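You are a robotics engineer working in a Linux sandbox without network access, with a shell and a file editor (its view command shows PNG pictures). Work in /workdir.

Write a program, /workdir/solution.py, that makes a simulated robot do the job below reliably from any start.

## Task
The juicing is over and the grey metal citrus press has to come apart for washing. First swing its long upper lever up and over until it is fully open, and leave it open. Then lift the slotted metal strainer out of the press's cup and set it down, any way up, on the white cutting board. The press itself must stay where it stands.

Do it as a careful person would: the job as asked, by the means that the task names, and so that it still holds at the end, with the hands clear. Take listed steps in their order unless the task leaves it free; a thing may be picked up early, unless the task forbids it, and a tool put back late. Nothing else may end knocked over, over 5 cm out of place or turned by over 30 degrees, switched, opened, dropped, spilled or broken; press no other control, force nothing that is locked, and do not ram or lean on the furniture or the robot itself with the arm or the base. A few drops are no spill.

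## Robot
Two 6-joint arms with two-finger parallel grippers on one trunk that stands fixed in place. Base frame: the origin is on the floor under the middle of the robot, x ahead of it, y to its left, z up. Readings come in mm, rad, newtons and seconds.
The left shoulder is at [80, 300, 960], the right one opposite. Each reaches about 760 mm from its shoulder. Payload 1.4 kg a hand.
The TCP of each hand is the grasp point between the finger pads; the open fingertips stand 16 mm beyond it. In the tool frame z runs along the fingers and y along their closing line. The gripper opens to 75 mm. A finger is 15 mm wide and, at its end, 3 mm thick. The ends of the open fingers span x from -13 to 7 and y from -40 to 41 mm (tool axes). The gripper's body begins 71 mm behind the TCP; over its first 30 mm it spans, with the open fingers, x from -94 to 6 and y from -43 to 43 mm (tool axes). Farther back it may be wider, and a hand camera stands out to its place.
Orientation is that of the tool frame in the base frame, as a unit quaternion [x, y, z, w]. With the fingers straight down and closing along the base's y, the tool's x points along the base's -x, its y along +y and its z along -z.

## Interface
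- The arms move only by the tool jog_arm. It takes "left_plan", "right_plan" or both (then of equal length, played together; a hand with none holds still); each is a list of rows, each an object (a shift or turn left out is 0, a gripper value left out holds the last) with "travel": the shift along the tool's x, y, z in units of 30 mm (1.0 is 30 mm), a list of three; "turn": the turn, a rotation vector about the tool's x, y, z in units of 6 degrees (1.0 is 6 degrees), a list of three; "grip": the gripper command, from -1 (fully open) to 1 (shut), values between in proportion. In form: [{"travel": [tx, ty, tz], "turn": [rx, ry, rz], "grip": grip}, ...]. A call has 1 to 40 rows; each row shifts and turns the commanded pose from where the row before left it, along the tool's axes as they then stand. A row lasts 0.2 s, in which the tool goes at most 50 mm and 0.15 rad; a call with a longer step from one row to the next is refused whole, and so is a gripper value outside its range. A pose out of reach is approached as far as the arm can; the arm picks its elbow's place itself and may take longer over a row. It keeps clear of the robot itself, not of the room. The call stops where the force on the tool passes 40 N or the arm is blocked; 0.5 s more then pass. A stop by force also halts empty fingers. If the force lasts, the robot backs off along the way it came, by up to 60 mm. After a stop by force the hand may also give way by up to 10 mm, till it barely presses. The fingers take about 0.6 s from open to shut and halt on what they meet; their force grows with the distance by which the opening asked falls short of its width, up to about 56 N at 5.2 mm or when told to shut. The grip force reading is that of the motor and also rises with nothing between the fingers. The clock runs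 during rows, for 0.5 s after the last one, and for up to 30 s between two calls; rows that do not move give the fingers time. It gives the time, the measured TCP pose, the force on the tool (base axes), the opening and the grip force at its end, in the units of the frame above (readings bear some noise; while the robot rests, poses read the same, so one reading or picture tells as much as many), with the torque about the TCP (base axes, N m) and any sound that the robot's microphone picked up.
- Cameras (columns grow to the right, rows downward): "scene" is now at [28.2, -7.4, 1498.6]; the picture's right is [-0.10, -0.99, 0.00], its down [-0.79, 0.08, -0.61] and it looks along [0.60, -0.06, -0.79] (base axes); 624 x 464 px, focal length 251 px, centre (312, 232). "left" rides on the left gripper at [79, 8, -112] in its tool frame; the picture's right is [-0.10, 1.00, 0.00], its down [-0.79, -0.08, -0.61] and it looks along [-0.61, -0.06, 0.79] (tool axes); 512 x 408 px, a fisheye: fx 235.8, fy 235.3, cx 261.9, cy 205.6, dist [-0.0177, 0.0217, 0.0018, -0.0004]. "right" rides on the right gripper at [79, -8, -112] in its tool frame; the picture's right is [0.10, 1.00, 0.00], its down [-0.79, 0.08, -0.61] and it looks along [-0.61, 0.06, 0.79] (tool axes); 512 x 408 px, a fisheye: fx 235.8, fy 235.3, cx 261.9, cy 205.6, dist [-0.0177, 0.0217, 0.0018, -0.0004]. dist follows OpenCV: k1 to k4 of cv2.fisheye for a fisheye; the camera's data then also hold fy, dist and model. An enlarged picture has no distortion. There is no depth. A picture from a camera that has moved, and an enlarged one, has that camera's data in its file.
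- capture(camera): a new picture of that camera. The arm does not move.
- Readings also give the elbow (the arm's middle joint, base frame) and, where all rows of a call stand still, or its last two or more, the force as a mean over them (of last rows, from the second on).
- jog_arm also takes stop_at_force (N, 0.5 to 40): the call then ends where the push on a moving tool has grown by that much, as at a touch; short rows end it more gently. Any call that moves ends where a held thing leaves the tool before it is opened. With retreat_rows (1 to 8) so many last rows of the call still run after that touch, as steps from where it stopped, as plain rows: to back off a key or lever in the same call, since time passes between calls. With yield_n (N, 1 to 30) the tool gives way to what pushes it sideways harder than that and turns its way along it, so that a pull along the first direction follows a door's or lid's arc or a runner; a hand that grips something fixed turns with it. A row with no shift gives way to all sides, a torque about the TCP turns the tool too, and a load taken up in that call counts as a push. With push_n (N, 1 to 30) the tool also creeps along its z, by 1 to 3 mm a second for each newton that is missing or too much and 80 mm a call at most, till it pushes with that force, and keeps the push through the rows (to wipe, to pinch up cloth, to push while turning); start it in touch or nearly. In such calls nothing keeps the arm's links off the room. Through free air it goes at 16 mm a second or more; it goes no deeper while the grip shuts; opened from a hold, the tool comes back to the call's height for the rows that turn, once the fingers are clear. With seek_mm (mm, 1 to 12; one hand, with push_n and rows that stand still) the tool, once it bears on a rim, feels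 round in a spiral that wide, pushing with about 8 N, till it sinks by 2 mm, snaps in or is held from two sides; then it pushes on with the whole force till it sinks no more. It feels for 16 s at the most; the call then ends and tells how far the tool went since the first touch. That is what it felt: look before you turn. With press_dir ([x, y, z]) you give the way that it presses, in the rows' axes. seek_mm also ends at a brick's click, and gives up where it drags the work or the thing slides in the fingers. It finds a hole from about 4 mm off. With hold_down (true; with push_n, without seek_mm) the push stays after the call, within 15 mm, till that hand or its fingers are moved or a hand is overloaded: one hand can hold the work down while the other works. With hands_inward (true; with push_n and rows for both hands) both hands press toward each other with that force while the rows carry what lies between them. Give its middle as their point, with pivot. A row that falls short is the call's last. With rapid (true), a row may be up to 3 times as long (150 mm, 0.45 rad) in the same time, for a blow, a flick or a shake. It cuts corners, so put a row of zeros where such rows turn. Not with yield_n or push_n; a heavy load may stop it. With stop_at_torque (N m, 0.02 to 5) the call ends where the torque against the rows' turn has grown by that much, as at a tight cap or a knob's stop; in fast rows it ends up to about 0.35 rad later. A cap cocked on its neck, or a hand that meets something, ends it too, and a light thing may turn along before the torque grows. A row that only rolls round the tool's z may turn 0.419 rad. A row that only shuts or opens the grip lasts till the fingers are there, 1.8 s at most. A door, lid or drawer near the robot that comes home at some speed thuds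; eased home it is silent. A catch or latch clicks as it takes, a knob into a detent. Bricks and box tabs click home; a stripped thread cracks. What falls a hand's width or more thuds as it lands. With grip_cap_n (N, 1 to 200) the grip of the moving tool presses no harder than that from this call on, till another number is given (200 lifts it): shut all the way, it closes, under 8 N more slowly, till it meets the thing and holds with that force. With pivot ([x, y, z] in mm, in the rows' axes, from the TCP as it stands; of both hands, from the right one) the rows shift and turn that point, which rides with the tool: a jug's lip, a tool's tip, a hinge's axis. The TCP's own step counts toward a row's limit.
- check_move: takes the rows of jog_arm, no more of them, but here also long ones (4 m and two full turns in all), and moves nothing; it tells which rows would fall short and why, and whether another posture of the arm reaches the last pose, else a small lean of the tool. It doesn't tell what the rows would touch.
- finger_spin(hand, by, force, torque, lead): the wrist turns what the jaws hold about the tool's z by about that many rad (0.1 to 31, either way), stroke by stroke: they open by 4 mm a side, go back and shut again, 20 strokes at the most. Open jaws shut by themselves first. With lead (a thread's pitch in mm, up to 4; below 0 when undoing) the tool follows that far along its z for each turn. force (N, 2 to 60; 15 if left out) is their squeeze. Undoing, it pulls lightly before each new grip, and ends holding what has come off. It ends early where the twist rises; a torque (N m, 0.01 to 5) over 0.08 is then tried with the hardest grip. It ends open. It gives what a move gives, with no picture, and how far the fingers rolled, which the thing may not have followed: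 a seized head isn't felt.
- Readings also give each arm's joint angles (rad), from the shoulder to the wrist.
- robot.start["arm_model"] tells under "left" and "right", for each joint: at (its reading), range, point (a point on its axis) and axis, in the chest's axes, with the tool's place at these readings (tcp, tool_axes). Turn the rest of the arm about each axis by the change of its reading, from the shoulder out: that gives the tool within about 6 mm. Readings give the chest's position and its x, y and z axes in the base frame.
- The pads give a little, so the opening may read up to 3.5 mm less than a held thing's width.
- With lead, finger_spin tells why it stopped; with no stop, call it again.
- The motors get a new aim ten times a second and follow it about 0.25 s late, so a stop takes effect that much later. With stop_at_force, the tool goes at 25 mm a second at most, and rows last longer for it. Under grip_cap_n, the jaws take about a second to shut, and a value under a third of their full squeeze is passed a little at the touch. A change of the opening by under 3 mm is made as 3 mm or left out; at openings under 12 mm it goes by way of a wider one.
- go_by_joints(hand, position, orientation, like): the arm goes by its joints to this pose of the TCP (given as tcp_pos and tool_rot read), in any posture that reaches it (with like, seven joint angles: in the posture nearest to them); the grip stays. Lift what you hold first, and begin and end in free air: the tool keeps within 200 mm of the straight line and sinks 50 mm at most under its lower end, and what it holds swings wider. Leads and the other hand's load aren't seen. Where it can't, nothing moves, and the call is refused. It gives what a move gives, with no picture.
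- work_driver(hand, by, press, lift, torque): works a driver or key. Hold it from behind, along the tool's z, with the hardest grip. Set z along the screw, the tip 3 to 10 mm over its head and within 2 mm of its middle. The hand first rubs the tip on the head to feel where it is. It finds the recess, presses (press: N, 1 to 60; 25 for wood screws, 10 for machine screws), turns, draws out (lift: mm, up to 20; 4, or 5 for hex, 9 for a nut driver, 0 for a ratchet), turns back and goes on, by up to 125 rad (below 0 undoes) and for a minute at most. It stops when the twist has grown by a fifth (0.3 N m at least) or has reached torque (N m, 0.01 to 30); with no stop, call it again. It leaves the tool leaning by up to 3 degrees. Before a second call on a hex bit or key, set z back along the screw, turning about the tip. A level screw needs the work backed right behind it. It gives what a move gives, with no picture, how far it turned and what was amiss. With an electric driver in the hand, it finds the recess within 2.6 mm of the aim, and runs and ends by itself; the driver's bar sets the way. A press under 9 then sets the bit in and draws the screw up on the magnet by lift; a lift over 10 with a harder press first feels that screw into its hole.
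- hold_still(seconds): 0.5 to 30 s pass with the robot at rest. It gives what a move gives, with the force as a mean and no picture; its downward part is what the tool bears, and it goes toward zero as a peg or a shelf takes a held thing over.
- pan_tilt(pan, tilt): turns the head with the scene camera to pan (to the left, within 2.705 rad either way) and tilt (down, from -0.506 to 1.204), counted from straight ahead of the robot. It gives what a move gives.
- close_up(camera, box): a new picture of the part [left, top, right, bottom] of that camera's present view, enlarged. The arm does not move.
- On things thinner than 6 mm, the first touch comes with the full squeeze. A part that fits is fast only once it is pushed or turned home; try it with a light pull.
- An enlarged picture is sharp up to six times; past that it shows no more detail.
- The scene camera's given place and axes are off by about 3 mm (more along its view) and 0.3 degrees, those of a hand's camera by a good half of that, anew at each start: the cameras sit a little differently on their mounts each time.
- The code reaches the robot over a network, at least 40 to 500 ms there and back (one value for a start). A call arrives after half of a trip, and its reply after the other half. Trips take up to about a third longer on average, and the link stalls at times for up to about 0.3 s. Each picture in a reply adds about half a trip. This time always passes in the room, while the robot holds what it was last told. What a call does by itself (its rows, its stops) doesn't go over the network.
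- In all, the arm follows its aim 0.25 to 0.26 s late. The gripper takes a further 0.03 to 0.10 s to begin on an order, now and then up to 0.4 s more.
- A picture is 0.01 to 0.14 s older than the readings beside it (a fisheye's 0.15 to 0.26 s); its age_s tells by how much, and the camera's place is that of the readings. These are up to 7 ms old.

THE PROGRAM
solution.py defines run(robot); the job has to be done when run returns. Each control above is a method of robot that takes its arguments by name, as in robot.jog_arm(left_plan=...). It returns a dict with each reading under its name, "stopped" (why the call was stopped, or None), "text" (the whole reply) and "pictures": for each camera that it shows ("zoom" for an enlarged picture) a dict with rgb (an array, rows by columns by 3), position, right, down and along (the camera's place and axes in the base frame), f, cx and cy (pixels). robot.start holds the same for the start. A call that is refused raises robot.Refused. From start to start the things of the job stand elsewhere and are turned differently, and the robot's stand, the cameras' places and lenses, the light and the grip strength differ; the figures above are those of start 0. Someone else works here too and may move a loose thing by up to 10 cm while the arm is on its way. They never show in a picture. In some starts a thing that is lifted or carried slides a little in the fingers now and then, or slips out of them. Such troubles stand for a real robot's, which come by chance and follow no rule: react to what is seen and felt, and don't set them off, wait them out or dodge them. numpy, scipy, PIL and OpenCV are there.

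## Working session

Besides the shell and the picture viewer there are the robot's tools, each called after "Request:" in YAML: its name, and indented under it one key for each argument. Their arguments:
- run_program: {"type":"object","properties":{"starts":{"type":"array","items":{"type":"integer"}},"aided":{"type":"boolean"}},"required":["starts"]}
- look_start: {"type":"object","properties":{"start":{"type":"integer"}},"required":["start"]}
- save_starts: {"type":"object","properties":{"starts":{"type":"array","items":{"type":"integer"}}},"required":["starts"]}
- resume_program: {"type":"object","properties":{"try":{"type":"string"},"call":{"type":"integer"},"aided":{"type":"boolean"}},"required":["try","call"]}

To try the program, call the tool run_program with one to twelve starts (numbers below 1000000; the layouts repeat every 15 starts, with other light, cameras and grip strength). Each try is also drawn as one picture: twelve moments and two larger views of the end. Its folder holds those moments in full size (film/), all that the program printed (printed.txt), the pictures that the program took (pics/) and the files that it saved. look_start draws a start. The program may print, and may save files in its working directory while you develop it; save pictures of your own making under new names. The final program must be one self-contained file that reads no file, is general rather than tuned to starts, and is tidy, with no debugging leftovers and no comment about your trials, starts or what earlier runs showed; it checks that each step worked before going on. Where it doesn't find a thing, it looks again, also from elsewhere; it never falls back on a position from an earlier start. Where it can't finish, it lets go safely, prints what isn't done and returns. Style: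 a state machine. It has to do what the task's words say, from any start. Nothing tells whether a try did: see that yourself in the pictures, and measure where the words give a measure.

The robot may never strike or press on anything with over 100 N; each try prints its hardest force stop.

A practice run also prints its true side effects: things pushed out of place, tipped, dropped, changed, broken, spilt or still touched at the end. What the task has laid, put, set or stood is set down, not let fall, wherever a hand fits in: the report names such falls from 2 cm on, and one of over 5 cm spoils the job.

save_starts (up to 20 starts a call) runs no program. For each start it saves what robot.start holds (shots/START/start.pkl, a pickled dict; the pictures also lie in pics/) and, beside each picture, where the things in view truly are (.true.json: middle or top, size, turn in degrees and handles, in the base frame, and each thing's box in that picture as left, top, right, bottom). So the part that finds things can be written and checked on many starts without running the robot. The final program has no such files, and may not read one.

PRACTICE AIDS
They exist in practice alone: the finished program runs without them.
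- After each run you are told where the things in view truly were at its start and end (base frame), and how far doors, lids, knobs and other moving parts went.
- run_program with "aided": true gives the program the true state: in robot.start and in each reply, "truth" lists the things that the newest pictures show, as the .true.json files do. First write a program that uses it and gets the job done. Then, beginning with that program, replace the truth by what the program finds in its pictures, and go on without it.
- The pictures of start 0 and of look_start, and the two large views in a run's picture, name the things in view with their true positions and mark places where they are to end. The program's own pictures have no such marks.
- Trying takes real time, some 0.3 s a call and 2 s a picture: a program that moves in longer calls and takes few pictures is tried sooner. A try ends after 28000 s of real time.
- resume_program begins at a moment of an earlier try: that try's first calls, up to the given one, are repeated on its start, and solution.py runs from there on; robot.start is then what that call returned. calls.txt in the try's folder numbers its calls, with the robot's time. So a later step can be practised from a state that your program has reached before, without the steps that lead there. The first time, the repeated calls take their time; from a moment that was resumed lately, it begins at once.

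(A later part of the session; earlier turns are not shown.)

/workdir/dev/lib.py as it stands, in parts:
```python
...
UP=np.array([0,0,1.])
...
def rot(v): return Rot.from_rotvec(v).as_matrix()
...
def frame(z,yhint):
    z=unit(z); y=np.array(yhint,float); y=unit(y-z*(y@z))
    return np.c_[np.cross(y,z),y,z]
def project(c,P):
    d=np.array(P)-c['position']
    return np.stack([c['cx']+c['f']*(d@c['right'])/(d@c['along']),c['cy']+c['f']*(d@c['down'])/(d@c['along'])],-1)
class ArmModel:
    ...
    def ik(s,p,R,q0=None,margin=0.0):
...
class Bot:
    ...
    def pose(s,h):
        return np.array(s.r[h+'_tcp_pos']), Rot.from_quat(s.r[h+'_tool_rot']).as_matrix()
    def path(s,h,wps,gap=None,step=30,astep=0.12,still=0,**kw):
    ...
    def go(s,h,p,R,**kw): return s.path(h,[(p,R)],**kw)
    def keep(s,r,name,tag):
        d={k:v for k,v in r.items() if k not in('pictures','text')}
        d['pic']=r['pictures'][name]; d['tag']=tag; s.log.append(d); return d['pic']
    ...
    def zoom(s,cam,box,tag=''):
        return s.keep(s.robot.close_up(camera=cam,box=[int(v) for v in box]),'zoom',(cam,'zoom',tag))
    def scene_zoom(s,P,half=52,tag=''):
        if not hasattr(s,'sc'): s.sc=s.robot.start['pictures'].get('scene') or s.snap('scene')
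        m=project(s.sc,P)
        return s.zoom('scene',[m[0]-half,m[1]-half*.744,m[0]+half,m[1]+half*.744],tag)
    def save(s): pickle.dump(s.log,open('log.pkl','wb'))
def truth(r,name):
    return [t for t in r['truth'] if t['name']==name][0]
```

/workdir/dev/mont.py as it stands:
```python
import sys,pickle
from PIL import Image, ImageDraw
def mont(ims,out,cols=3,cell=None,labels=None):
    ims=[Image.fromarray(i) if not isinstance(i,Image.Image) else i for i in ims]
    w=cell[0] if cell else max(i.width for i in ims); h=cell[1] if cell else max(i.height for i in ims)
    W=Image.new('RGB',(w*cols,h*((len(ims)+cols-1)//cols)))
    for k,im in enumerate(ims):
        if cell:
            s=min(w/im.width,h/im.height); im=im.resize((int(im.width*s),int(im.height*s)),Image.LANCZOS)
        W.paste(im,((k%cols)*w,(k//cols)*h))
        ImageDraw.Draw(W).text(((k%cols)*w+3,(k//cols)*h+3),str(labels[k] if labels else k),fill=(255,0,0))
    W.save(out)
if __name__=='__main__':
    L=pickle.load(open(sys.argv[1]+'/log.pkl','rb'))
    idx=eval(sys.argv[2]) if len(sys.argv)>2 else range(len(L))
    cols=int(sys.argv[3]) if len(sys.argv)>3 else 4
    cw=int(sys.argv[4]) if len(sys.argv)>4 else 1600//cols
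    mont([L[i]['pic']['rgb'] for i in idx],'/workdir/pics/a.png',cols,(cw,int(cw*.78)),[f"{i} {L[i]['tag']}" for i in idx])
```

Request:
resume_program:
  try: "runs/003_start1"
  call: 31
  aided: false

```text
start 1: the program ran to its end; ended at 54 s after 27 calls; force stops 0; side effects: none; picture: runs/005_start1/film.png
truly, at the start (base frame, mm): citrus press lever middle [526.0, 65.0, 994.0], turned to 143.0 degrees (shut 143.0, open 0.0); slotted strainer middle [528.0, 73.0, 962.0], turned 63.0 degrees; board top [474.0, -292.0, 921.0], turned -95.0 degrees; seasoning sachet middle [424.0, 270.0, 915.0], turned -140.0 degrees; avocado chunk middle [531.0, 275.0, 932.0]; tablespoon middle [524.0, 265.0, 972.0], turned -11.0 degrees; avocado chunk middle [534.0, 310.0, 936.0]; tomato piece middle [541.0, 266.0, 944.0]; dark blue dishcloth middle [454.0, 487.0, 919.0], its own corners [[598.0, 481.0, 914.0], [482.0, 625.0, 916.0], [318.0, 490.0, 913.0], [424.0, 356.0, 918.0]], 82% lying open; tomato piece middle [562.0, 292.0, 955.0]; avocado chunk middle [550.0, 348.0, 934.0]; tomato piece middle [558.0, 353.0, 959.0]; tomato piece middle [564.0, 336.0, 961.0]; avocado chunk middle [561.0, 284.0, 937.0]; tomato piece middle [572.0, 317.0, 954.0]; tomato piece middle [571.0, 366.0, 963.0]
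truly, at the end (base frame, mm): citrus press lever middle [566.0, 146.0, 1040.0], turned to -0.0 degrees (shut 143.0, open 0.0); slotted strainer middle [529.0, 73.0, 962.0], turned 64.0 degrees; board top [474.0, -292.0, 921.0], turned -95.0 degrees; lemon half middle [422.0, -198.0, 930.0]; plastic board middle [474.0, -292.0, 915.0], turned -95.0 degrees; lemon middle [541.0, -207.0, 949.0], turned -65.0 degrees; seasoning sachet middle [424.0, 270.0, 915.0], turned -140.0 degrees; tablespoon middle [524.0, 265.0, 972.0], turned -11.0 degrees; lemon half middle [554.0, -299.0, 937.0]; avocado chunk middle [534.0, 310.0, 936.0]; tomato piece middle [558.0, 353.0, 959.0]; tomato piece middle [564.0, 336.0, 961.0]; avocado chunk middle [531.0, 275.0, 932.0]; tomato piece middle [541.0, 266.0, 944.0]; dark blue dishcloth middle [454.0, 487.0, 919.0], its own corners [[598.0, 481.0, 914.0], [482.0, 625.0, 916.0], [318.0, 490.0, 913.0], [424.0, 356.0, 918.0]], 82% lying open; tomato piece middle [562.0, 292.0, 955.0]
truly, parts that move: citrus press lever turns from 143 (shut) to 0 (open) degrees: 143 at the start, -0 to 143 on the way, -0 at the end
33.5 right [ 349.  -199.5 1121.6] err [-1.   0.5  1.6] [-0.3  0.4  0.1] None F [0.6, -1.0, -0.3] gap 75.0 0.1 []
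35.9 right [ 471.5   -0.1 1081.1] err [-0.3 -1.6  3. ] [ 0.4 -0.2 -0.5] None F [-5.1, -3.6, -2.2] gap 75.0 0.2 []
37.4 right [ 489.8   11.8 1039.5] err [-1.9  1.  -3.7] [-0.2  0.4 -0.1] None F [1.6, 2.5, 1.4] gap 75.0 0.0 []
39.2 right [ 499.2   13.7 1015.9] err [-0.3  0.7 -5.6] [-0.6  0.7 -0.1] None F [5.5, 2.9, 2.9] gap 75.0 0.1 []
40.9 right [ 496.2    9.4 1008. ] err [-0.5  1.9 -5. ] [-0.8  0.2 -0. ] None F [4.0, 3.5, 1.7] gap 75.0 0.2 []
43.8 right [ 348.5 -198.5 1115.4] err [-1.5  1.5 -4.6] [0.1 0.5 0.6] None F [-0.6, 1.4, -2.7] gap 75.0 0.0 []
46.9 left [ 476.    70.4 1064.8] err [-0.3  3.9 -1.1] [ 0.5 -0.5  0.5] None F [-9.3, 6.3, -7.3] gap 35.7 0.0 []
48.6 left [ 469.7   74.5 1028.8] err [ 1.1  4.1 -4.2] [0.5 0.6 0.5] None F [6.3, -3.0, 2.9] gap 35.7 0.1 []
50.3 left [ 461.5   78.3 1014.6] err [ 1.6  3.4 -3. ] [0.3 0.7 0.5] None F [3.9, -1.1, 0.7] gap 35.7 0.1 []
53.5 left [ 331.5  332.5 1147.9] err [ 1.5  2.5 -2.1] [0.5 0.1 0.3] None F [0.7, 0.0, -5.0] gap 35.7 0.1 []
```

```bash
cd /workdir; python3 - <<'EOF'
import sys,pickle
sys.path.insert(0,'dev')
from mont import *
L=pickle.load(open('runs/005_start1/log.pkl','rb'))
S=[l for l in L if l['tag'][1]=='zoom' and l['tag'][0]!='scene']
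mont([l['pic']['rgb'][::-1,::-1].copy() for l in S]+[[l for l in L if l['tag']==('scene','zoom','c')][0]['pic']['rgb']],'pics/a.png',4,(480,480),[l['tag'] for l in S]+['scene'])
EOF
```

```text
(no output)
```

View /workdir/pics/a.png

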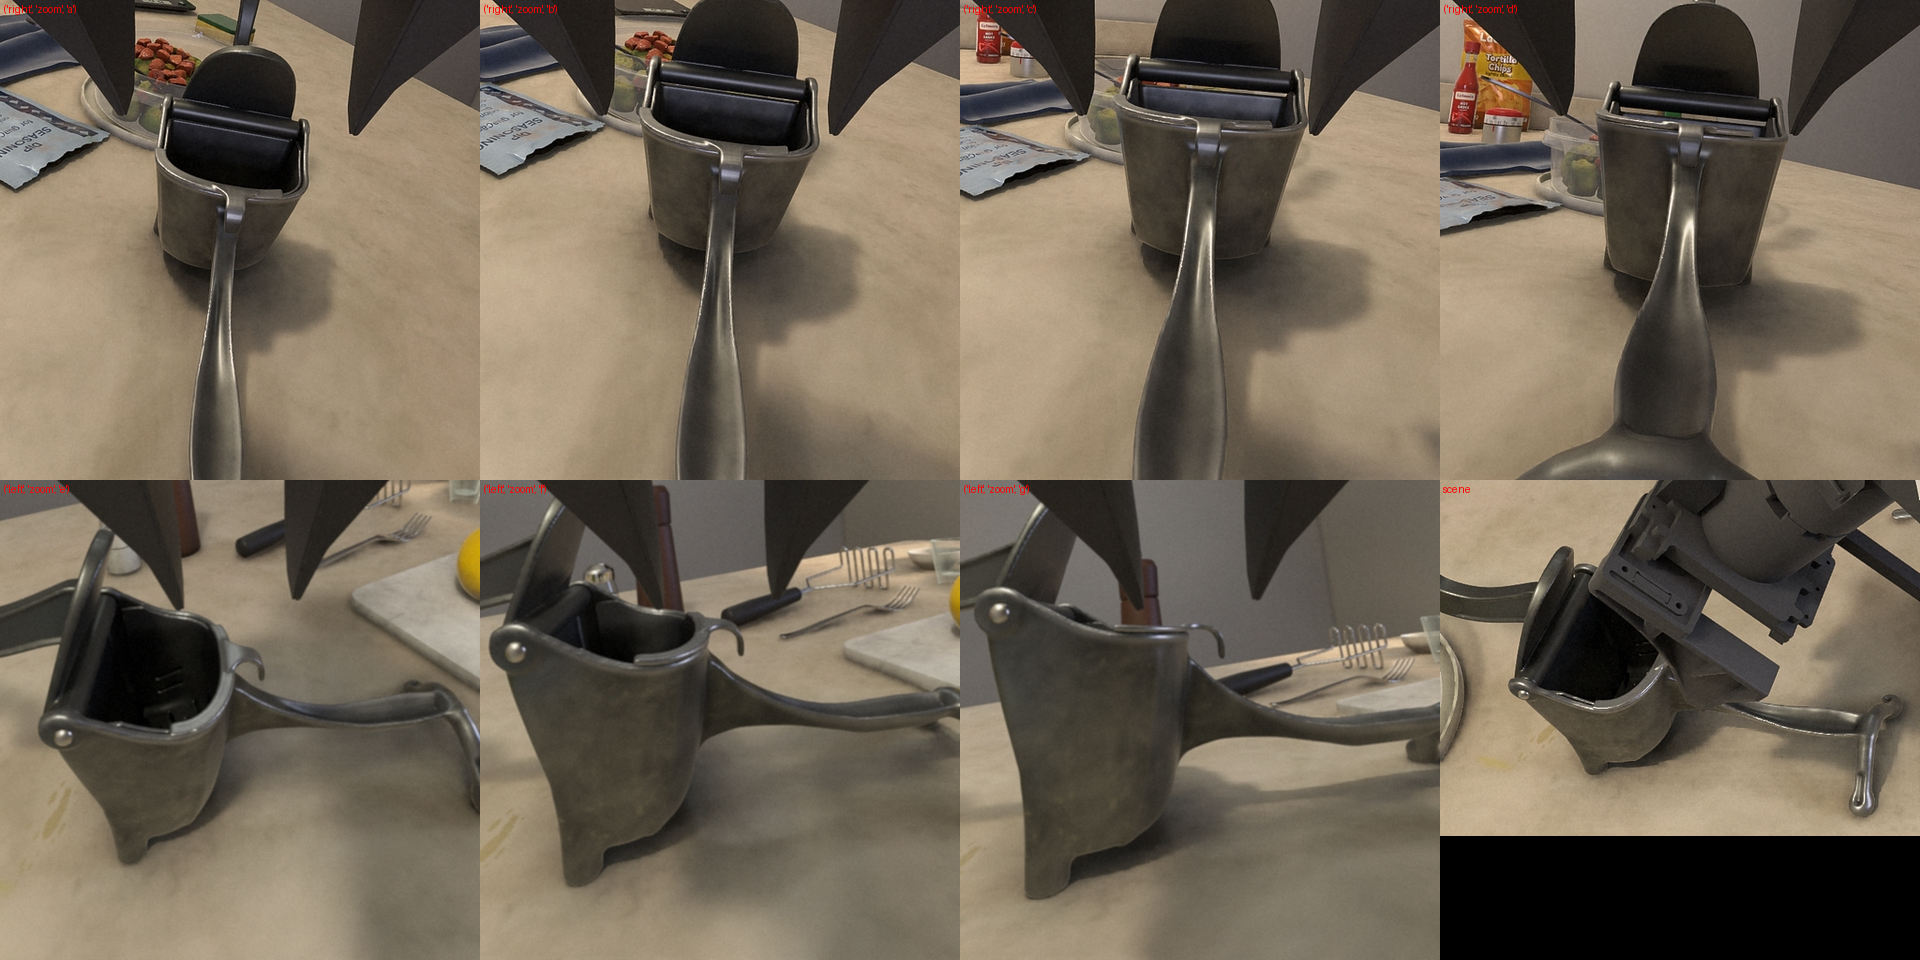

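```bash
cd /workdir; cat >> dev/lib.py <<'EOF'
CAM_AT={'left':np.array([79,8,-112.]),'right':np.array([79,-8,-112.])}
def cam_axes(h):
    s=1 if h=='left' else -1
    return np.array([[-0.10*s,1,0],[-0.79,-0.08*s,-0.61],[-0.61,-0.06*s,0.79]])
def fisheye_box(h,p,R,pts,pad=8):
    d=((np.asarray(pts)-p)@R-CAM_AT[h])@cam_axes(h).T
    r=np.hypot(d[:,0],d[:,1]); th=np.arctan2(r,d[:,2])
    uv=np.array([261.9,205.6])+235.6*d[:,:2]*(th/r)[:,None]
    lo=np.clip(uv.min(0)-pad,0,[500,400]); hi=np.clip(uv.max(0)+pad,10,[511,407])
    return [*lo,*hi]
def zd(az,el):
    az,el=np.radians([az,el]); return np.array([np.cos(az)*np.cos(el),np.sin(az)*np.cos(el),-np.sin(el)])
def aim(az,el,roll=0):
    z=zd(az,el); return frame(z,np.cross(UP,z))@rot([0,0,np.radians(roll)])
EOF
cat > dev/e4.py <<'EOF'
VIEWS=[('left',-27,45,0,170),('left',-27,30,0,170),('left',-27,50,90,170),('left',-27,35,90,170),('left',-50,45,-90,170),('left',-5,40,60,170),('left',-60,35,-60,200),('left',-27,10,-90,150),('left',-27,10,90,150),
       ('right',40,40,0,180),('right',63,40,0,190),('right',63,40,90,190),('right',80,35,-80,200),('right',25,40,-70,180),('right',10,35,60,180)]
def run(robot):
    np.set_printoptions(suppress=True,precision=2,linewidth=200)
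    b=Bot(robot)
    piv=np.array(truth(robot.start,'citrus press lever')['pivot']); yaw=np.radians(63); u=-np.array([np.cos(yaw),np.sin(yaw),0]); a=np.cross(UP,u)
    F=np.c_[u,a,UP]; O=piv*[1,1,0]+[0,0,910]
    pts=np.array([[-8,45,100],[-8,-45,100],[10,40,0],[10,-40,0],[190,48,0],[190,-48,0],[170,0,80],[50,0,112]])@F.T+O
    ctr=piv+u*80+[0,0,-30]
    for h in ('left','right'):
        p,R=b.cmd[h]
        if p[2]<1020: b.go(h,[p[0],p[1],1020],R)
    b.scene_zoom(ctr,52,'shut')
    b.go('left',[330,280,1130],aim(0,40))
    last='left'
    for h,az,el,roll,dist in VIEWS:
        if h!=last:
            b.go('left',[330,330,1130],aim(0,40)); b.go('right',[330,-280,1130],aim(0,40)); last=h
        R=aim(az,el,roll)
        b.go(h,ctr-R[:,2]*dist+R[:,0]*-15,R,still=1)
        b.zoom(h,fisheye_box(h,*b.pose(h),pts,15),(az,el,roll))
    b.go('right',[330,-280,1130],aim(0,40))
    b.save()
EOF
cat dev/lib.py dev/e4.py > solution.py
python3 - <<'EOF'
import sys,pickle,numpy as np
sys.path.insert(0,'/workdir')
from solution import *
np.set_printoptions(suppress=True,precision=2,linewidth=200)
d=pickle.load(open(f'/workdir/shots/4/start.pkl','rb'))
piv=np.array([550,112,1002.]);yaw=np.radians(63); u=-np.array([np.cos(yaw),np.sin(yaw),0]);ctr=piv+u*80+[0,0,-30]
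for h,az,el,roll,dist in VIEWS:
    A=ArmModel(d['arm_model'][h],np.array(d['chest position']))
    R=aim(az,el,roll); p=ctr-R[:,2]*dist+R[:,0]*-15
    print(h,az,el,roll,p.round(),(p+R@CAM_AT[h]).round(),A.ik(p,R))
EOF
```

```text
left -27 45 0 [ 416.   90. 1103.] [ 299.  159. 1126.] (array([0.55, 0.06, 1.43, 0.87, 1.62, 0.05]), np.float64(0.008120798201268719))
left -27 30 0 [ 389.  104. 1070.] [ 271.  173. 1058.] (array([ 0.57, -0.29,  2.04,  0.35,  1.65,  0.05]), np.float64(0.00046169620324308544))
left -27 50 90 [ 410.   77. 1102.] [ 387.  177. 1193.] (array([ 0.74,  0.02,  1.53,  0.9 ,  1.74, -1.36]), np.float64(0.004406115727650671))
left -27 35 90 [ 383.   91. 1070.] [ 341.  201. 1140.] (array([ 0.8 , -0.27,  2.11,  0.38,  1.84, -1.38]), np.float64(0.020277080273322076))
left -50 45 -90 [ 448.  142. 1092.] [ 333.  157. 1166.] (array([0.11, 0.14, 1.48, 0.9 , 1.06, 0.98]), np.float64(0.007331284232701739))
left -5 40 60 [ 388.   39. 1087.] [ 288.  120. 1134.] (array([ 0.94,  0.17,  1.44,  0.86,  2.19, -0.41]), np.float64(0.006710688685594034))
left -60 35 -60 [ 445.  185. 1093.] [ 330.  256. 1119.] (array([-0.03,  0.18,  1.44,  0.93,  0.76,  0.23]), np.float64(0.02264967795906422))
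left -27 10 -90 [389. 121. 998.] [ 253.  101. 1010.] (array([ 0.31, -0.23,  2.82, -0.84,  1.41,  1.54]), np.float64(0.007476483207240668))
left -27 10 90 [375.  94. 998.] [ 314.  214. 1025.] (array([ 0.85, -0.16,  2.77, -0.85,  1.94, -1.5 ]), np.float64(0.011175406127738605))
right 40 40 0 [ 415.  -42. 1099.] [ 316. -136. 1111.] (array([ 0.61,  0.08,  1.48,  0.72,  1.5 , -0.06]), np.float64(0.013024279514431875))
right 63 40 0 [ 452.  -80. 1106.] [ 397. -206. 1117.] (array([ 0.36,  0.25,  1.22,  0.95,  1.03, -0.53]), np.float64(0.0051110740696190945))
right 63 40 90 [ 461.  -96. 1094.] [ 349. -141. 1160.] (array([0.18, 0.3 , 1.32, 0.9 , 0.92, 0.87]), np.float64(0.005070387469725586))
right 80 35 -80 [ 471. -117. 1089.] [ 532. -224. 1148.] (array([ 0.18,  0.18,  1.48,  1.02,  0.69, -2.06]), np.float64(68.29293081365405))
right 25 40 -70 [ 386.   -3. 1092.] [ 329. -115. 1149.] (array([ 0.95,  0.1 ,  1.56,  0.68,  1.96, -0.87]), np.float64(0.039551121956863666))
right 10 35 60 [ 375.    3. 1081.] [ 247.   46. 1108.] (array([ 0.88, -0.04,  1.77,  0.59,  2.13,  1.51]), np.float64(0.001370482126897346))
```

```bash
cd /workdir; sed -i "s/('right',63,40,90,190),('right',80,35,-80,200)/('right',63,40,90,190),('right',63,35,0,190),('right',80,35,-55,200)/" dev/e4.py; cat dev/lib.py dev/e4.py > solution.py
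```

```text
(no output)
```

Request:
run_program:
  starts: [4]
  aided: true

```text
start 4: the program ran to its end; ended at 81 s after 38 calls; force stops 0; side effects: none; picture: runs/006_start4/film.png
truly, at the start (base frame, mm): citrus press lever middle [526.0, 65.0, 994.0], turned to 143.0 degrees (shut 143.0, open 0.0); slotted strainer middle [528.0, 73.0, 962.0], turned 63.0 degrees; board top [510.0, -417.0, 921.0], turned 90.0 degrees; right front ring knob middle [140.0, 477.0, 840.0], turned to 0.0 degrees (shut 0.0, open 180.0); lemon half middle [430.0, -417.0, 937.0]; dark blue dishcloth middle [454.0, 487.0, 919.0], its own corners [[598.0, 481.0, 914.0], [482.0, 625.0, 916.0], [318.0, 490.0, 913.0], [424.0, 356.0, 918.0]], 82% lying open; right rear ring knob middle [75.0, 477.0, 840.0], turned to 0.0 degrees (shut 0.0, open 180.0); plastic board middle [510.0, -417.0, 915.0], turned 90.0 degrees; seasoning sachet middle [424.0, 270.0, 915.0], turned -140.0 degrees; lemon middle [450.0, -507.0, 949.0], turned 120.0 degrees; bowl cupboard drawer middle [575.0, -197.0, 747.0], slid to 0.0 (shut 0.0, open 380.0); avocado chunk middle [550.0, 348.0, 934.0]; avocado chunk middle [534.0, 310.0, 936.0]; tomato piece middle [558.0, 353.0, 959.0]; tomato piece middle [571.0, 366.0, 963.0]; tomato piece middle [564.0, 336.0, 961.0]
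truly, at the end (base frame, mm): citrus press lever middle [526.0, 65.0, 994.0], turned to 143.0 degrees (shut 143.0, open 0.0); slotted strainer middle [528.0, 73.0, 962.0], turned 63.0 degrees; board top [510.0, -417.0, 921.0], turned 90.0 degrees; seasoning sachet middle [424.0, 270.0, 915.0], turned -140.0 degrees; lemon half middle [430.0, -417.0, 937.0]; tablespoon middle [524.0, 265.0, 972.0], turned -11.0 degrees; avocado chunk middle [534.0, 310.0, 936.0]; tomato piece middle [558.0, 353.0, 959.0]; avocado chunk middle [531.0, 275.0, 932.0]; tomato piece middle [541.0, 266.0, 944.0]; tomato piece middle [564.0, 336.0, 961.0]; dark blue dishcloth middle [454.0, 487.0, 919.0], its own corners [[598.0, 481.0, 914.0], [482.0, 625.0, 916.0], [318.0, 490.0, 913.0], [424.0, 356.0, 918.0]], 82% lying open; tomato piece middle [562.0, 292.0, 955.0]; avocado chunk middle [550.0, 348.0, 934.0]; tomato piece middle [571.0, 366.0, 963.0]; tomato piece middle [576.0, 352.0, 964.0]
truly, parts that move: citrus press lever turns from 143 (shut) to 0 (open) degrees: 143 at the start, 143 to 143 on the way, 143 at the end; right front ring knob turns from 0 (shut) to 180 (open) degrees: 0 at the start, 0 to 0 on the way, 0 at the end; right rear ring knob turns from 0 (shut) to 180 (open) degrees: 0 at the start, 0 to 0 on the way, 0 at the end; bowl cupboard drawer slides from 0 (shut) to 380 (open) mm: 0 at the start, 0 to 0 on the way, 0 at the end; dial turns from 0 (shut) to 355 (open) degrees: 0 at the start, 0 to 0 on the way, 0 at the end
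1.7 right [ 298.1 -246.3 1017. ] err [-1.3 -0.2 -3. ] [-0.   0.5 -0. ] None F [-4.3, -1.6, -3.0] gap 75.1 0.2 []
4.9 left [ 330.9  280.2 1130.4] err [0.9 0.2 0.4] [-0.1  0.5 -0.3] None F [1.3, 2.3, 2.2] gap 75.1 0.1 []
7.3 left [ 413.6   93.1 1101.1] err [-2.4  2.6 -1.7] [0.4 0.1 0.8] None F [-2.3, 2.2, -2.9] gap 75.1 0.1 []
9.6 left [ 390.4  103.4 1069.3] err [ 1.2 -0.8 -0.7] [0.  0.4 0.3] None F [2.4, -0.5, 2.7] gap 75.1 0.0 []
13.9 left [ 408.4   77.6 1101.2] err [-1.1  0.6 -1. ] [-0.4  0.2  0.4] None F [-2.7, 3.9, -2.1] gap 75.1 0.1 []
16.2 left [ 383.7   90.4 1068.3] err [ 0.9 -0.2 -1.2] [0.2 0.5 0.3] None F [2.5, -5.3, 2.4] gap 75.1 0.0 []
22.9 left [ 447.9  141.2 1090.4] err [-0.  -1.2 -1.8] [ 0.5 -0.1 -0.1] None F [-3.1, -0.1, -1.6] gap 75.1 0.1 []
28.2 left [ 388.1   37.9 1083. ] err [ 0.5 -0.8 -4. ] [-0.1  0.7  0.3] None F [4.6, -6.2, 4.3] gap 75.1 0.0 []
32.6 left [ 443.9  184.3 1095.4] err [-1.3 -1.1  2.5] [ 0.6 -0.7 -0. ] None F [-1.8, -0.8, -1.4] gap 75.1 0.0 []
36.2 left [389.6 121.3 999.5] err [0.7 0.2 1.5] [ 0.4 -0.4  0.1] None F [0.2, 1.7, 2.8] gap 75.1 0.1 []
43.2 left [375.6  93.7 998.2] err [ 0.3 -0.7  0.2] [-0.1  0.3  0.2] None F [2.1, -1.0, 0.3] gap 75.1 0.1 []
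47.9 left [ 329.2  328.8 1128.1] err [-0.8 -1.2 -1.9] [ 0.6 -0.1 -0.1] None F [-1.5, -2.4, -5.1] gap 75.1 0.0 []
50.5 right [ 328.9 -279.5 1130.6] err [-1.1  0.5  0.6] [ 0.   0.3 -0.1] None F [-0.7, 1.6, 1.7] gap 75.1 0.0 []
53.3 right [ 413.9  -45.  1098. ] err [-1.5 -3.3 -1.2] [-0.4  0.7 -0.7] None F [-3.6, -3.7, -3.5] gap 75.1 0.1 []
55.7 right [ 451.1  -81.1 1106.9] err [-0.9 -0.7  1.3] [ 0.1 -0.3 -0.4] None F [1.1, 1.1, 1.4] gap 75.1 0.1 []
60.1 right [ 462.3  -95.4 1090.2] err [ 1.3  0.4 -3.9] [-0.6  0.3  0.3] None F [6.1, 2.0, 3.5] gap 75.1 0.0 []
64.5 right [ 448.7  -91.5 1090.8] err [ 1.8 -1.2 -2.5] [-0.   0.8 -0.4] None F [4.1, 0.7, 2.6] gap 75.1 0.1 []
68.2 right [ 472.4 -114.  1093.7] err [-1.6 -0.4 -0.1] [-0.1 -0.3 -0.4] None F [-4.0, 1.4, -2.1] gap 75.1 0.0 []
71.2 right [ 385.9   -4.5 1091. ] err [ 0.2 -1.1 -0.6] [0.3 0.2 0.3] None F [-2.0, -3.1, -2.5] gap 75.1 0.1 []
77.1 right [ 376.7    5.2 1080.1] err [ 1.7  2.1 -1.3] [-0.3  0.   0. ] None F [0.1, -2.2, -1.7] gap 75.1 0.1 []
80.5 right [ 330.2 -279.  1126.6] err [ 0.2  1.  -3.4] [-0.1  0.2 -0.6] None F [-0.4, 1.3, -1.0] gap 75.1 0.1 []
```

```bash
cd /workdir; python3 - <<'EOF'
import sys,pickle
sys.path.insert(0,'dev')
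from mont import *
L=pickle.load(open('runs/006_start4/log.pkl','rb'))
mont([l['pic']['rgb'] for l in L[1:]],'pics/a.png',4,(400,400),[(i+1,l['tag'][2],l['pic']['rgb'].shape[:2]) for i,l in enumerate(L[1:])])
EOF
```

```text
(no output)
```

View /workdir/pics/a.png

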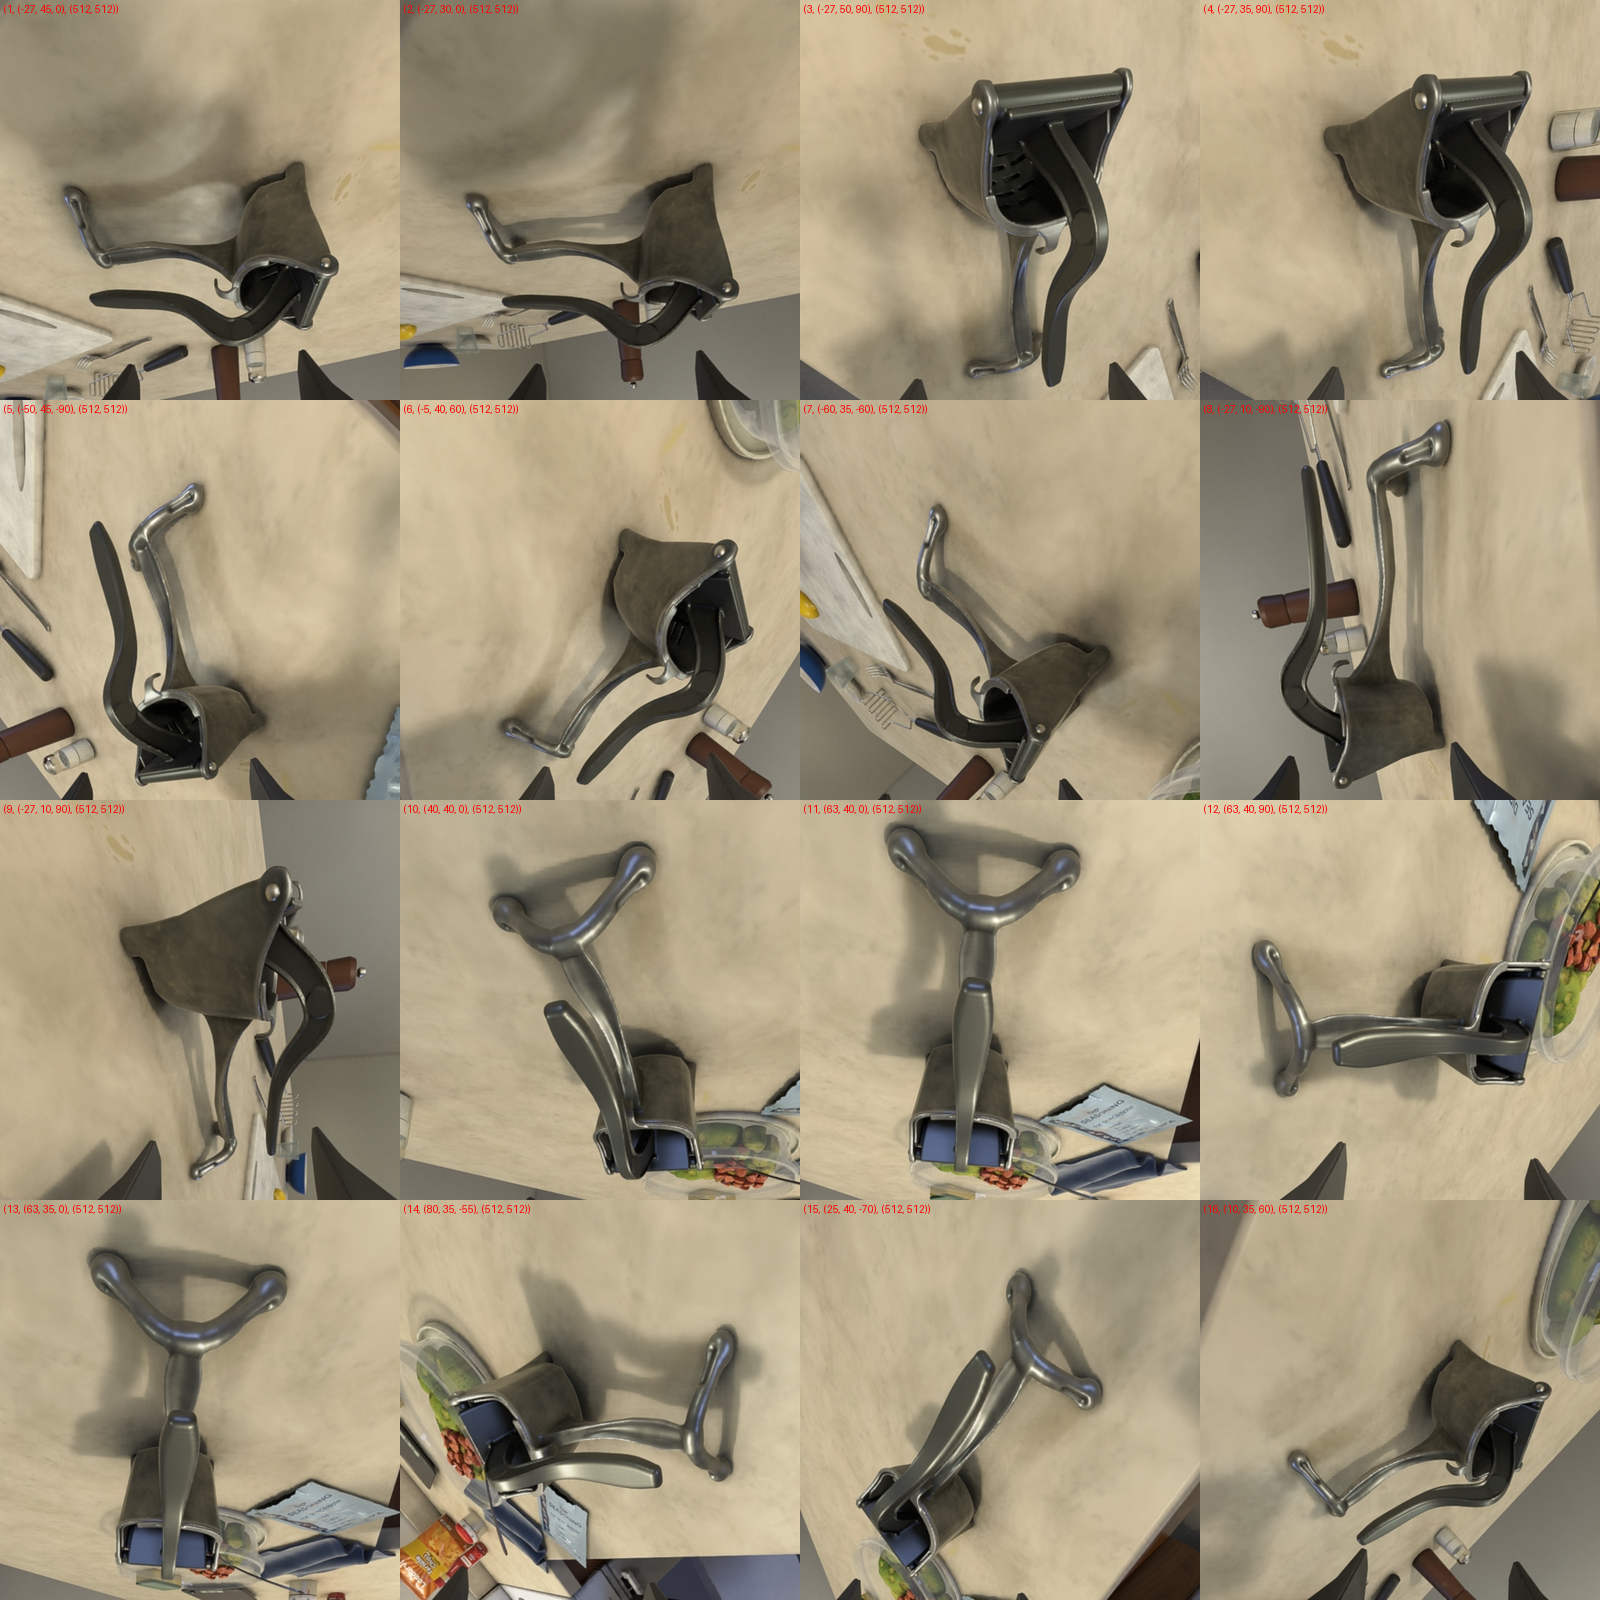

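```bash
cd /workdir; cat > dev/ba0.py <<'EOF'
import sys,pickle,numpy as np
sys.path.insert(0,'/workdir/dev')
from lib import *
from scipy.optimize import least_squares
np.set_printoptions(suppress=True,precision=1,linewidth=200)
L=pickle.load(open('runs/006_start4/log.pkl','rb'))
C={1:dict(P1=(326,265),T=(91,298),F1=(74,196),K1=(298,165),H=(214,283)),
2:dict(P1=(727,289),T=(503,301),F1=(476,203),K1=(705,166),H=(622,283)),
3:dict(P1=(979,101),T=(1053,383),F1=(977,371),K1=(921,130),H=(1038,246)),
4:dict(P1=(1422,100),T=(1469,372),F1=(1390,371),K1=(1326,135),H=(1452,244)),
5:dict(P1=(210,769),T=(96,523),F1=(192,494),K1=(264,718),H=(152,677)),
6:dict(P1=(721,552),T=(581,781),F1=(514,728),K1=(623,532),H=(651,680)),
7:dict(P1=(1041,729),T=(887,600),F1=(936,516),K1=(1107,652),H=(979,679)),
8:dict(P1=(1343,782),T=(1307,467),F1=(1441,440),K1=(1444,741),H=(1345,662)),
9:dict(P1=(274,893),T=(272,1154),F1=(199,1170),K1=(122,937),H=(257,1036)),
10:dict(T=(553,1006),F1=(636,862),F2=(507,913),K1=(693,1064)),
11:dict(T=(975,981),F1=(1060,864),F2=(906,846),K1=(1003,1050)),
12:dict(T=(1335,1053),F1=(1266,955),F2=(1289,1084),K1=(1444,961)),
13:dict(T=(179,1414),F1=(268,1285),F2=(108,1269)),
14:dict(T=(660,1476),F1=(722,1342),F2=(718,1470),K1=(549,1354)),
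15:dict(T=(985,1353),F1=(1088,1393),F2=(1019,1285)),
16:dict(P1=(1542,1389),T=(1359,1539),F1=(1299,1462),K1=(1459,1343),H=(1453,1463))}
yaw=np.radians(63); u=-np.array([np.cos(yaw),np.sin(yaw),0]); a=np.cross(UP,u); F=np.c_[u,a,UP]; O=np.array([550,112,910.])
def lm(x):
    return dict(P1=[0,-x[0],92],T=[x[1],0,x[2]],F1=[x[3],-x[4],x[5]],F2=[x[3],x[4],x[5]],K1=[x[6],-x[7],0],H=[x[8],0,x[9]])
def cam(i,d):
    c=dict(L[i]['pic']); h=L[i]['tag'][0]; p=np.array(L[i][h+'_tcp_pos']); R=rot(d[3:])
    c['position']=p+d[:3]+R@(c['position']-p)
    for k in('right','down','along'): c[k]=R@c[k]
    return c
def res(x):
    M=lm(x[:10]); r=[]
    for i in C:
        d=x[10+6*(i-1):16+6*(i-1)]; c=cam(i,d); o=np.array([(i-1)%4,(i-1)//4])*400
        for k,v in C[i].items(): r+=list((project(c,F@M[k]+O)-((np.array(v)-o)*1.28))/2.5)
        r+=list(d[:3]/5)+list(d[3:]/0.06)
    r+=[(x[3]+8-190)/1,(x[5]-6)/2]
    return np.array(r)
s=least_squares(res,np.r_[46,170,74,182,40,6,15,35,79,72,np.zeros(96)])
print({k:np.array(v) for k,v in lm(s.x).items()},np.sqrt(np.mean(s.fun**2)))
cams={}
for i in C:
    d=s.x[10+6*(i-1):16+6*(i-1)]; print(i,L[i]['tag'],d[:3],np.degrees(d[3:]))
    c=cam(i,d); cams[i]=dict(c,position=(c['position']-O)@F,right=c['right']@F,down=c['down']@F,along=c['along']@F)
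pickle.dump(cams,open('dev/cams0.pkl','wb'))
EOF
python3 dev/ba0.py
cat > dev/rect.py <<'EOF'
import sys,pickle,numpy as np,cv2
sys.path.insert(0,'/workdir/dev')
from lib import *
def rect(c,axes,fixed,r0,r1,s=6,gamma=0.7):
    g0=np.arange(r0[0],r0[1],1/s); g1=np.arange(r1[1],r1[0],-1/s)
    G0,G1=np.meshgrid(g0,g1); P=np.zeros(G0.shape+(3,)); P[...,axes[0]]=G0; P[...,axes[1]]=G1
    P[...,3-sum(axes)]=fixed(G0,G1) if callable(fixed) else fixed
    uv=project(c,P).astype(np.float32)
    im=cv2.remap(c['rgb'],uv[...,0]-.5,uv[...,1]-.5,cv2.INTER_CUBIC)
    im=(255*(im/255)**gamma).astype(np.uint8); ov=im.copy()
    for v in range(int(np.ceil(r0[0]/10))*10,r0[1],10):
        x=int((v-r0[0])*s); cv2.line(ov,(x,0),(x,im.shape[0]),(0,255,255),1); cv2.putText(im,str(v),(x+1,12),0,.4,(255,0,0))
    for v in range(int(np.ceil(r1[0]/10))*10,r1[1],10):
        y=int((r1[1]-v)*s); cv2.line(ov,(0,y),(im.shape[1],y),(0,255,255),1); cv2.putText(im,str(v),(1,y-1),0,.4,(255,0,0))
    return cv2.addWeighted(im,.75,ov,.25,0)
EOF
python3 - <<'EOF'
import sys; sys.path.insert(0,'/workdir/dev')
from rect import *
cams=pickle.load(open('/workdir/dev/cams0.pkl','rb'))
A=rect(cams[8],(0,2),0,(-20,200),(-10,125))
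B=rect(cams[9],(0,2),lambda U,Z:-(34+Z/9),(-20,200),(-10,125))
cv2.imwrite('/workdir/pics/a.png',np.vstack([A,B])[...,::-1])
EOF
```

```text
Traceback (most recent call last):
  File "/workdir/dev/ba0.py", line 39, in <module>
    s=least_squares(res,np.r_[46,170,74,182,40,6,15,35,79,72,np.zeros(96)])
  File "/workdir/dev/ba0.py", line 34, in res
    d=x[10+6*(i-1):16+6*(i-1)]; c=cam(i,d); o=np.array([(i-1)%4,(i-1)//4])*400
                                  ~~~^^^^^
  File "/workdir/dev/ba0.py", line 27, in cam
    c=dict(L[i]['pic']); h=L[i]['tag'][0]; p=np.array(L[i][h+'_tcp_pos']); R=rot(d[3:])
                                                      ~~~~^^^^^^^^^^^^^^
KeyError: 'left_tcp_pos'
Traceback (most recent call last):
  File "<stdin>", line 3, in <module>
FileNotFoundError: [Errno 2] No such file or directory: '/workdir/dev/cams0.pkl'
```

View /workdir/pics/a.png

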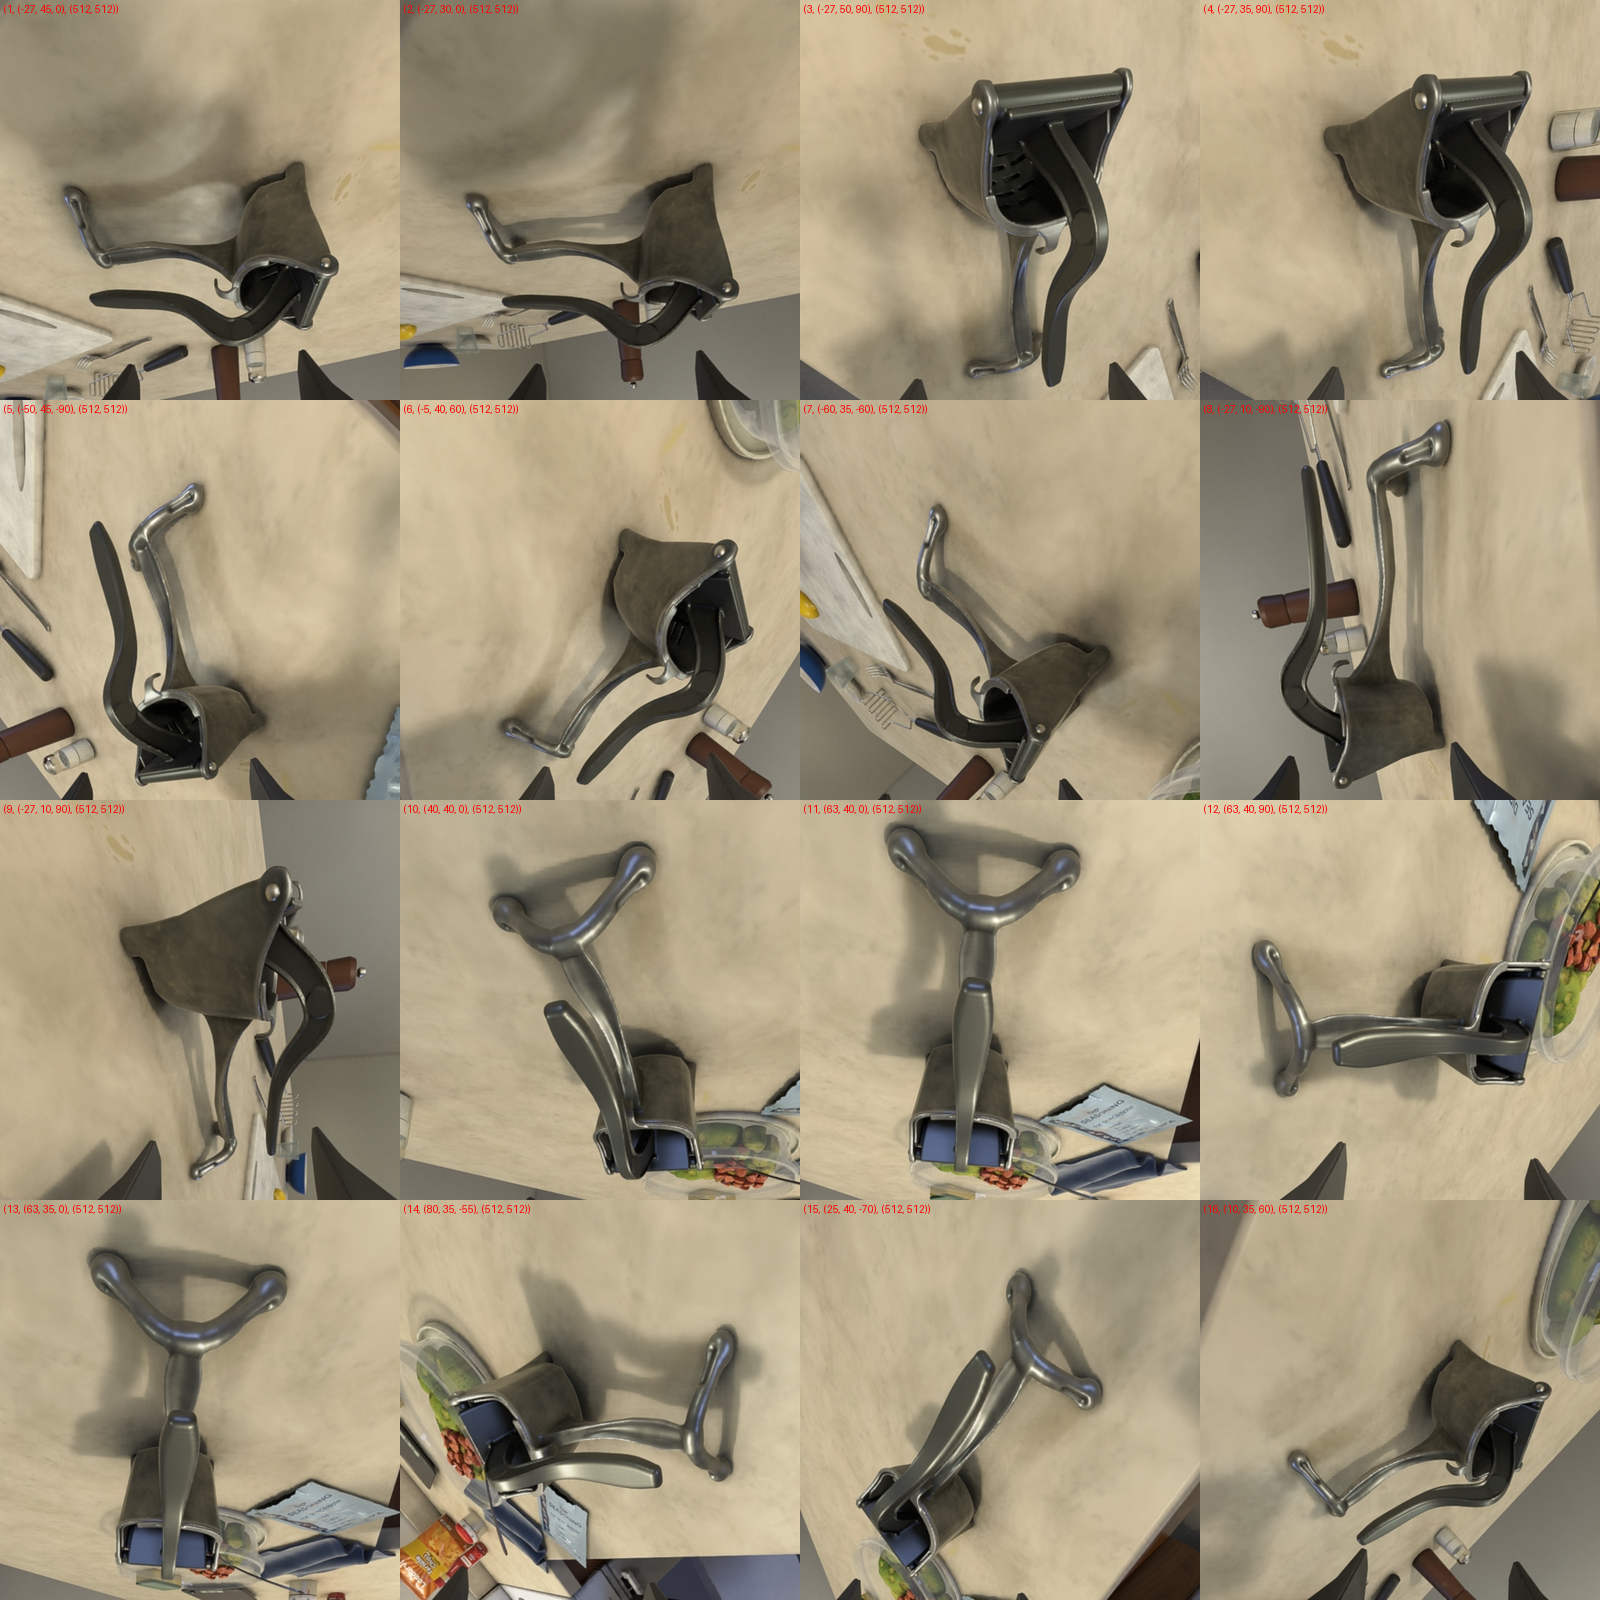

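```bash
cd /workdir; python3 - <<'EOF'
s=open('dev/lib.py').read()
s=s.replace("d={k:v for k,v in r.items() if k not in('pictures','text')}","d={k:v for k,v in {**s.r,**r}.items() if k not in('pictures','text')}")
s+='''
def tcp_of(h,c):
    U,_,Vt=np.linalg.svd(np.c_[c['right'],c['down'],c['along']]@cam_axes(h)); R=U@Vt
    return c['position']-R@CAM_AT[h],R
'''
open('dev/lib.py','w').write(s)
s=open('dev/ba0.py').read()
s=s.replace("p=np.array(L[i][h+'_tcp_pos'])","p=tcp_of(h,c)[0]")
open('dev/ba0.py','w').write(s)
EOF
python3 dev/ba0.py && python3 - <<'EOF'
import sys; sys.path.insert(0,'/workdir/dev')
from rect import *
cams=pickle.load(open('/workdir/dev/cams0.pkl','rb'))
A=rect(cams[8],(0,2),0,(-20,200),(-10,125),5)
B=rect(cams[9],(0,2),lambda U,Z:-(34+Z/9),(-20,200),(-10,125),5)
cv2.imwrite('/workdir/pics/b.png',np.vstack([A,B])[...,::-1])
EOF
```

```text
{'P1': array([  0. , -58.2,  92. ]), 'T': array([176.3,   0. ,  72.9]), 'F1': array([182.4, -38.1,  14.4]), 'F2': array([182.4,  38.1,  14.4]), 'K1': array([  9.7, -49.9,   0. ]), 'H': array([72.9,  0. , 64.2])} 4.082666059616497
1 ('left', 'zoom', (-27, 45, 0)) [ 3.   2.8 -3.2] [0.7 6.  4.1]
2 ('left', 'zoom', (-27, 30, 0)) [ 2.  -1.1 -2.3] [1.2 6.  4.1]
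3 ('left', 'zoom', (-27, 50, 90)) [ 5.7  0.  -6. ] [0.9 5.5 2.4]
4 ('left', 'zoom', (-27, 35, 90)) [ 7.7 -3.1 -3.5] [1.6 6.1 2.1]
5 ('left', 'zoom', (-50, 45, -90)) [-0.4  2.  -5.7] [-1.  6.  3.]
6 ('left', 'zoom', (-5, 40, 60)) [ 8.1  3.8 -3.2] [1.8 5.3 2.7]
7 ('left', 'zoom', (-60, 35, -60)) [ 0.2 -0.9 -0.4] [-1.5  5.8  3.2]
8 ('left', 'zoom', (-27, 10, -90)) [ 3.3 -7.9 -0.3] [2.4 8.9 5.1]
9 ('left', 'zoom', (-27, 10, 90)) [ 8.5 -6.4  2.2] [3.2 6.9 2. ]
10 ('right', 'zoom', (40, 40, 0)) [3.4 5.7 9.8] [-2.1  2.1  2.3]
11 ('right', 'zoom', (63, 40, 0)) [ 5.9 -5.5 13.9] [1.6 2.4 3.3]
12 ('right', 'zoom', (63, 40, 90)) [4.7 5.3 9.5] [-1.2  1.5  3.6]
13 ('right', 'zoom', (63, 35, 0)) [-2.2  0.   9.5] [ 0.8 -0.1 -0.8]
14 ('right', 'zoom', (80, 35, -55)) [ 120.5   -3.1 -135. ] [30.3 70.9 12.7]
15 ('right', 'zoom', (25, 40, -70)) [-3.4 17.1  0.3] [-4.7 -0.   1.1]
16 ('right', 'zoom', (10, 35, 60)) [ 5.4 -3.6  4.1] [-0.9  3.3  4.9]
```

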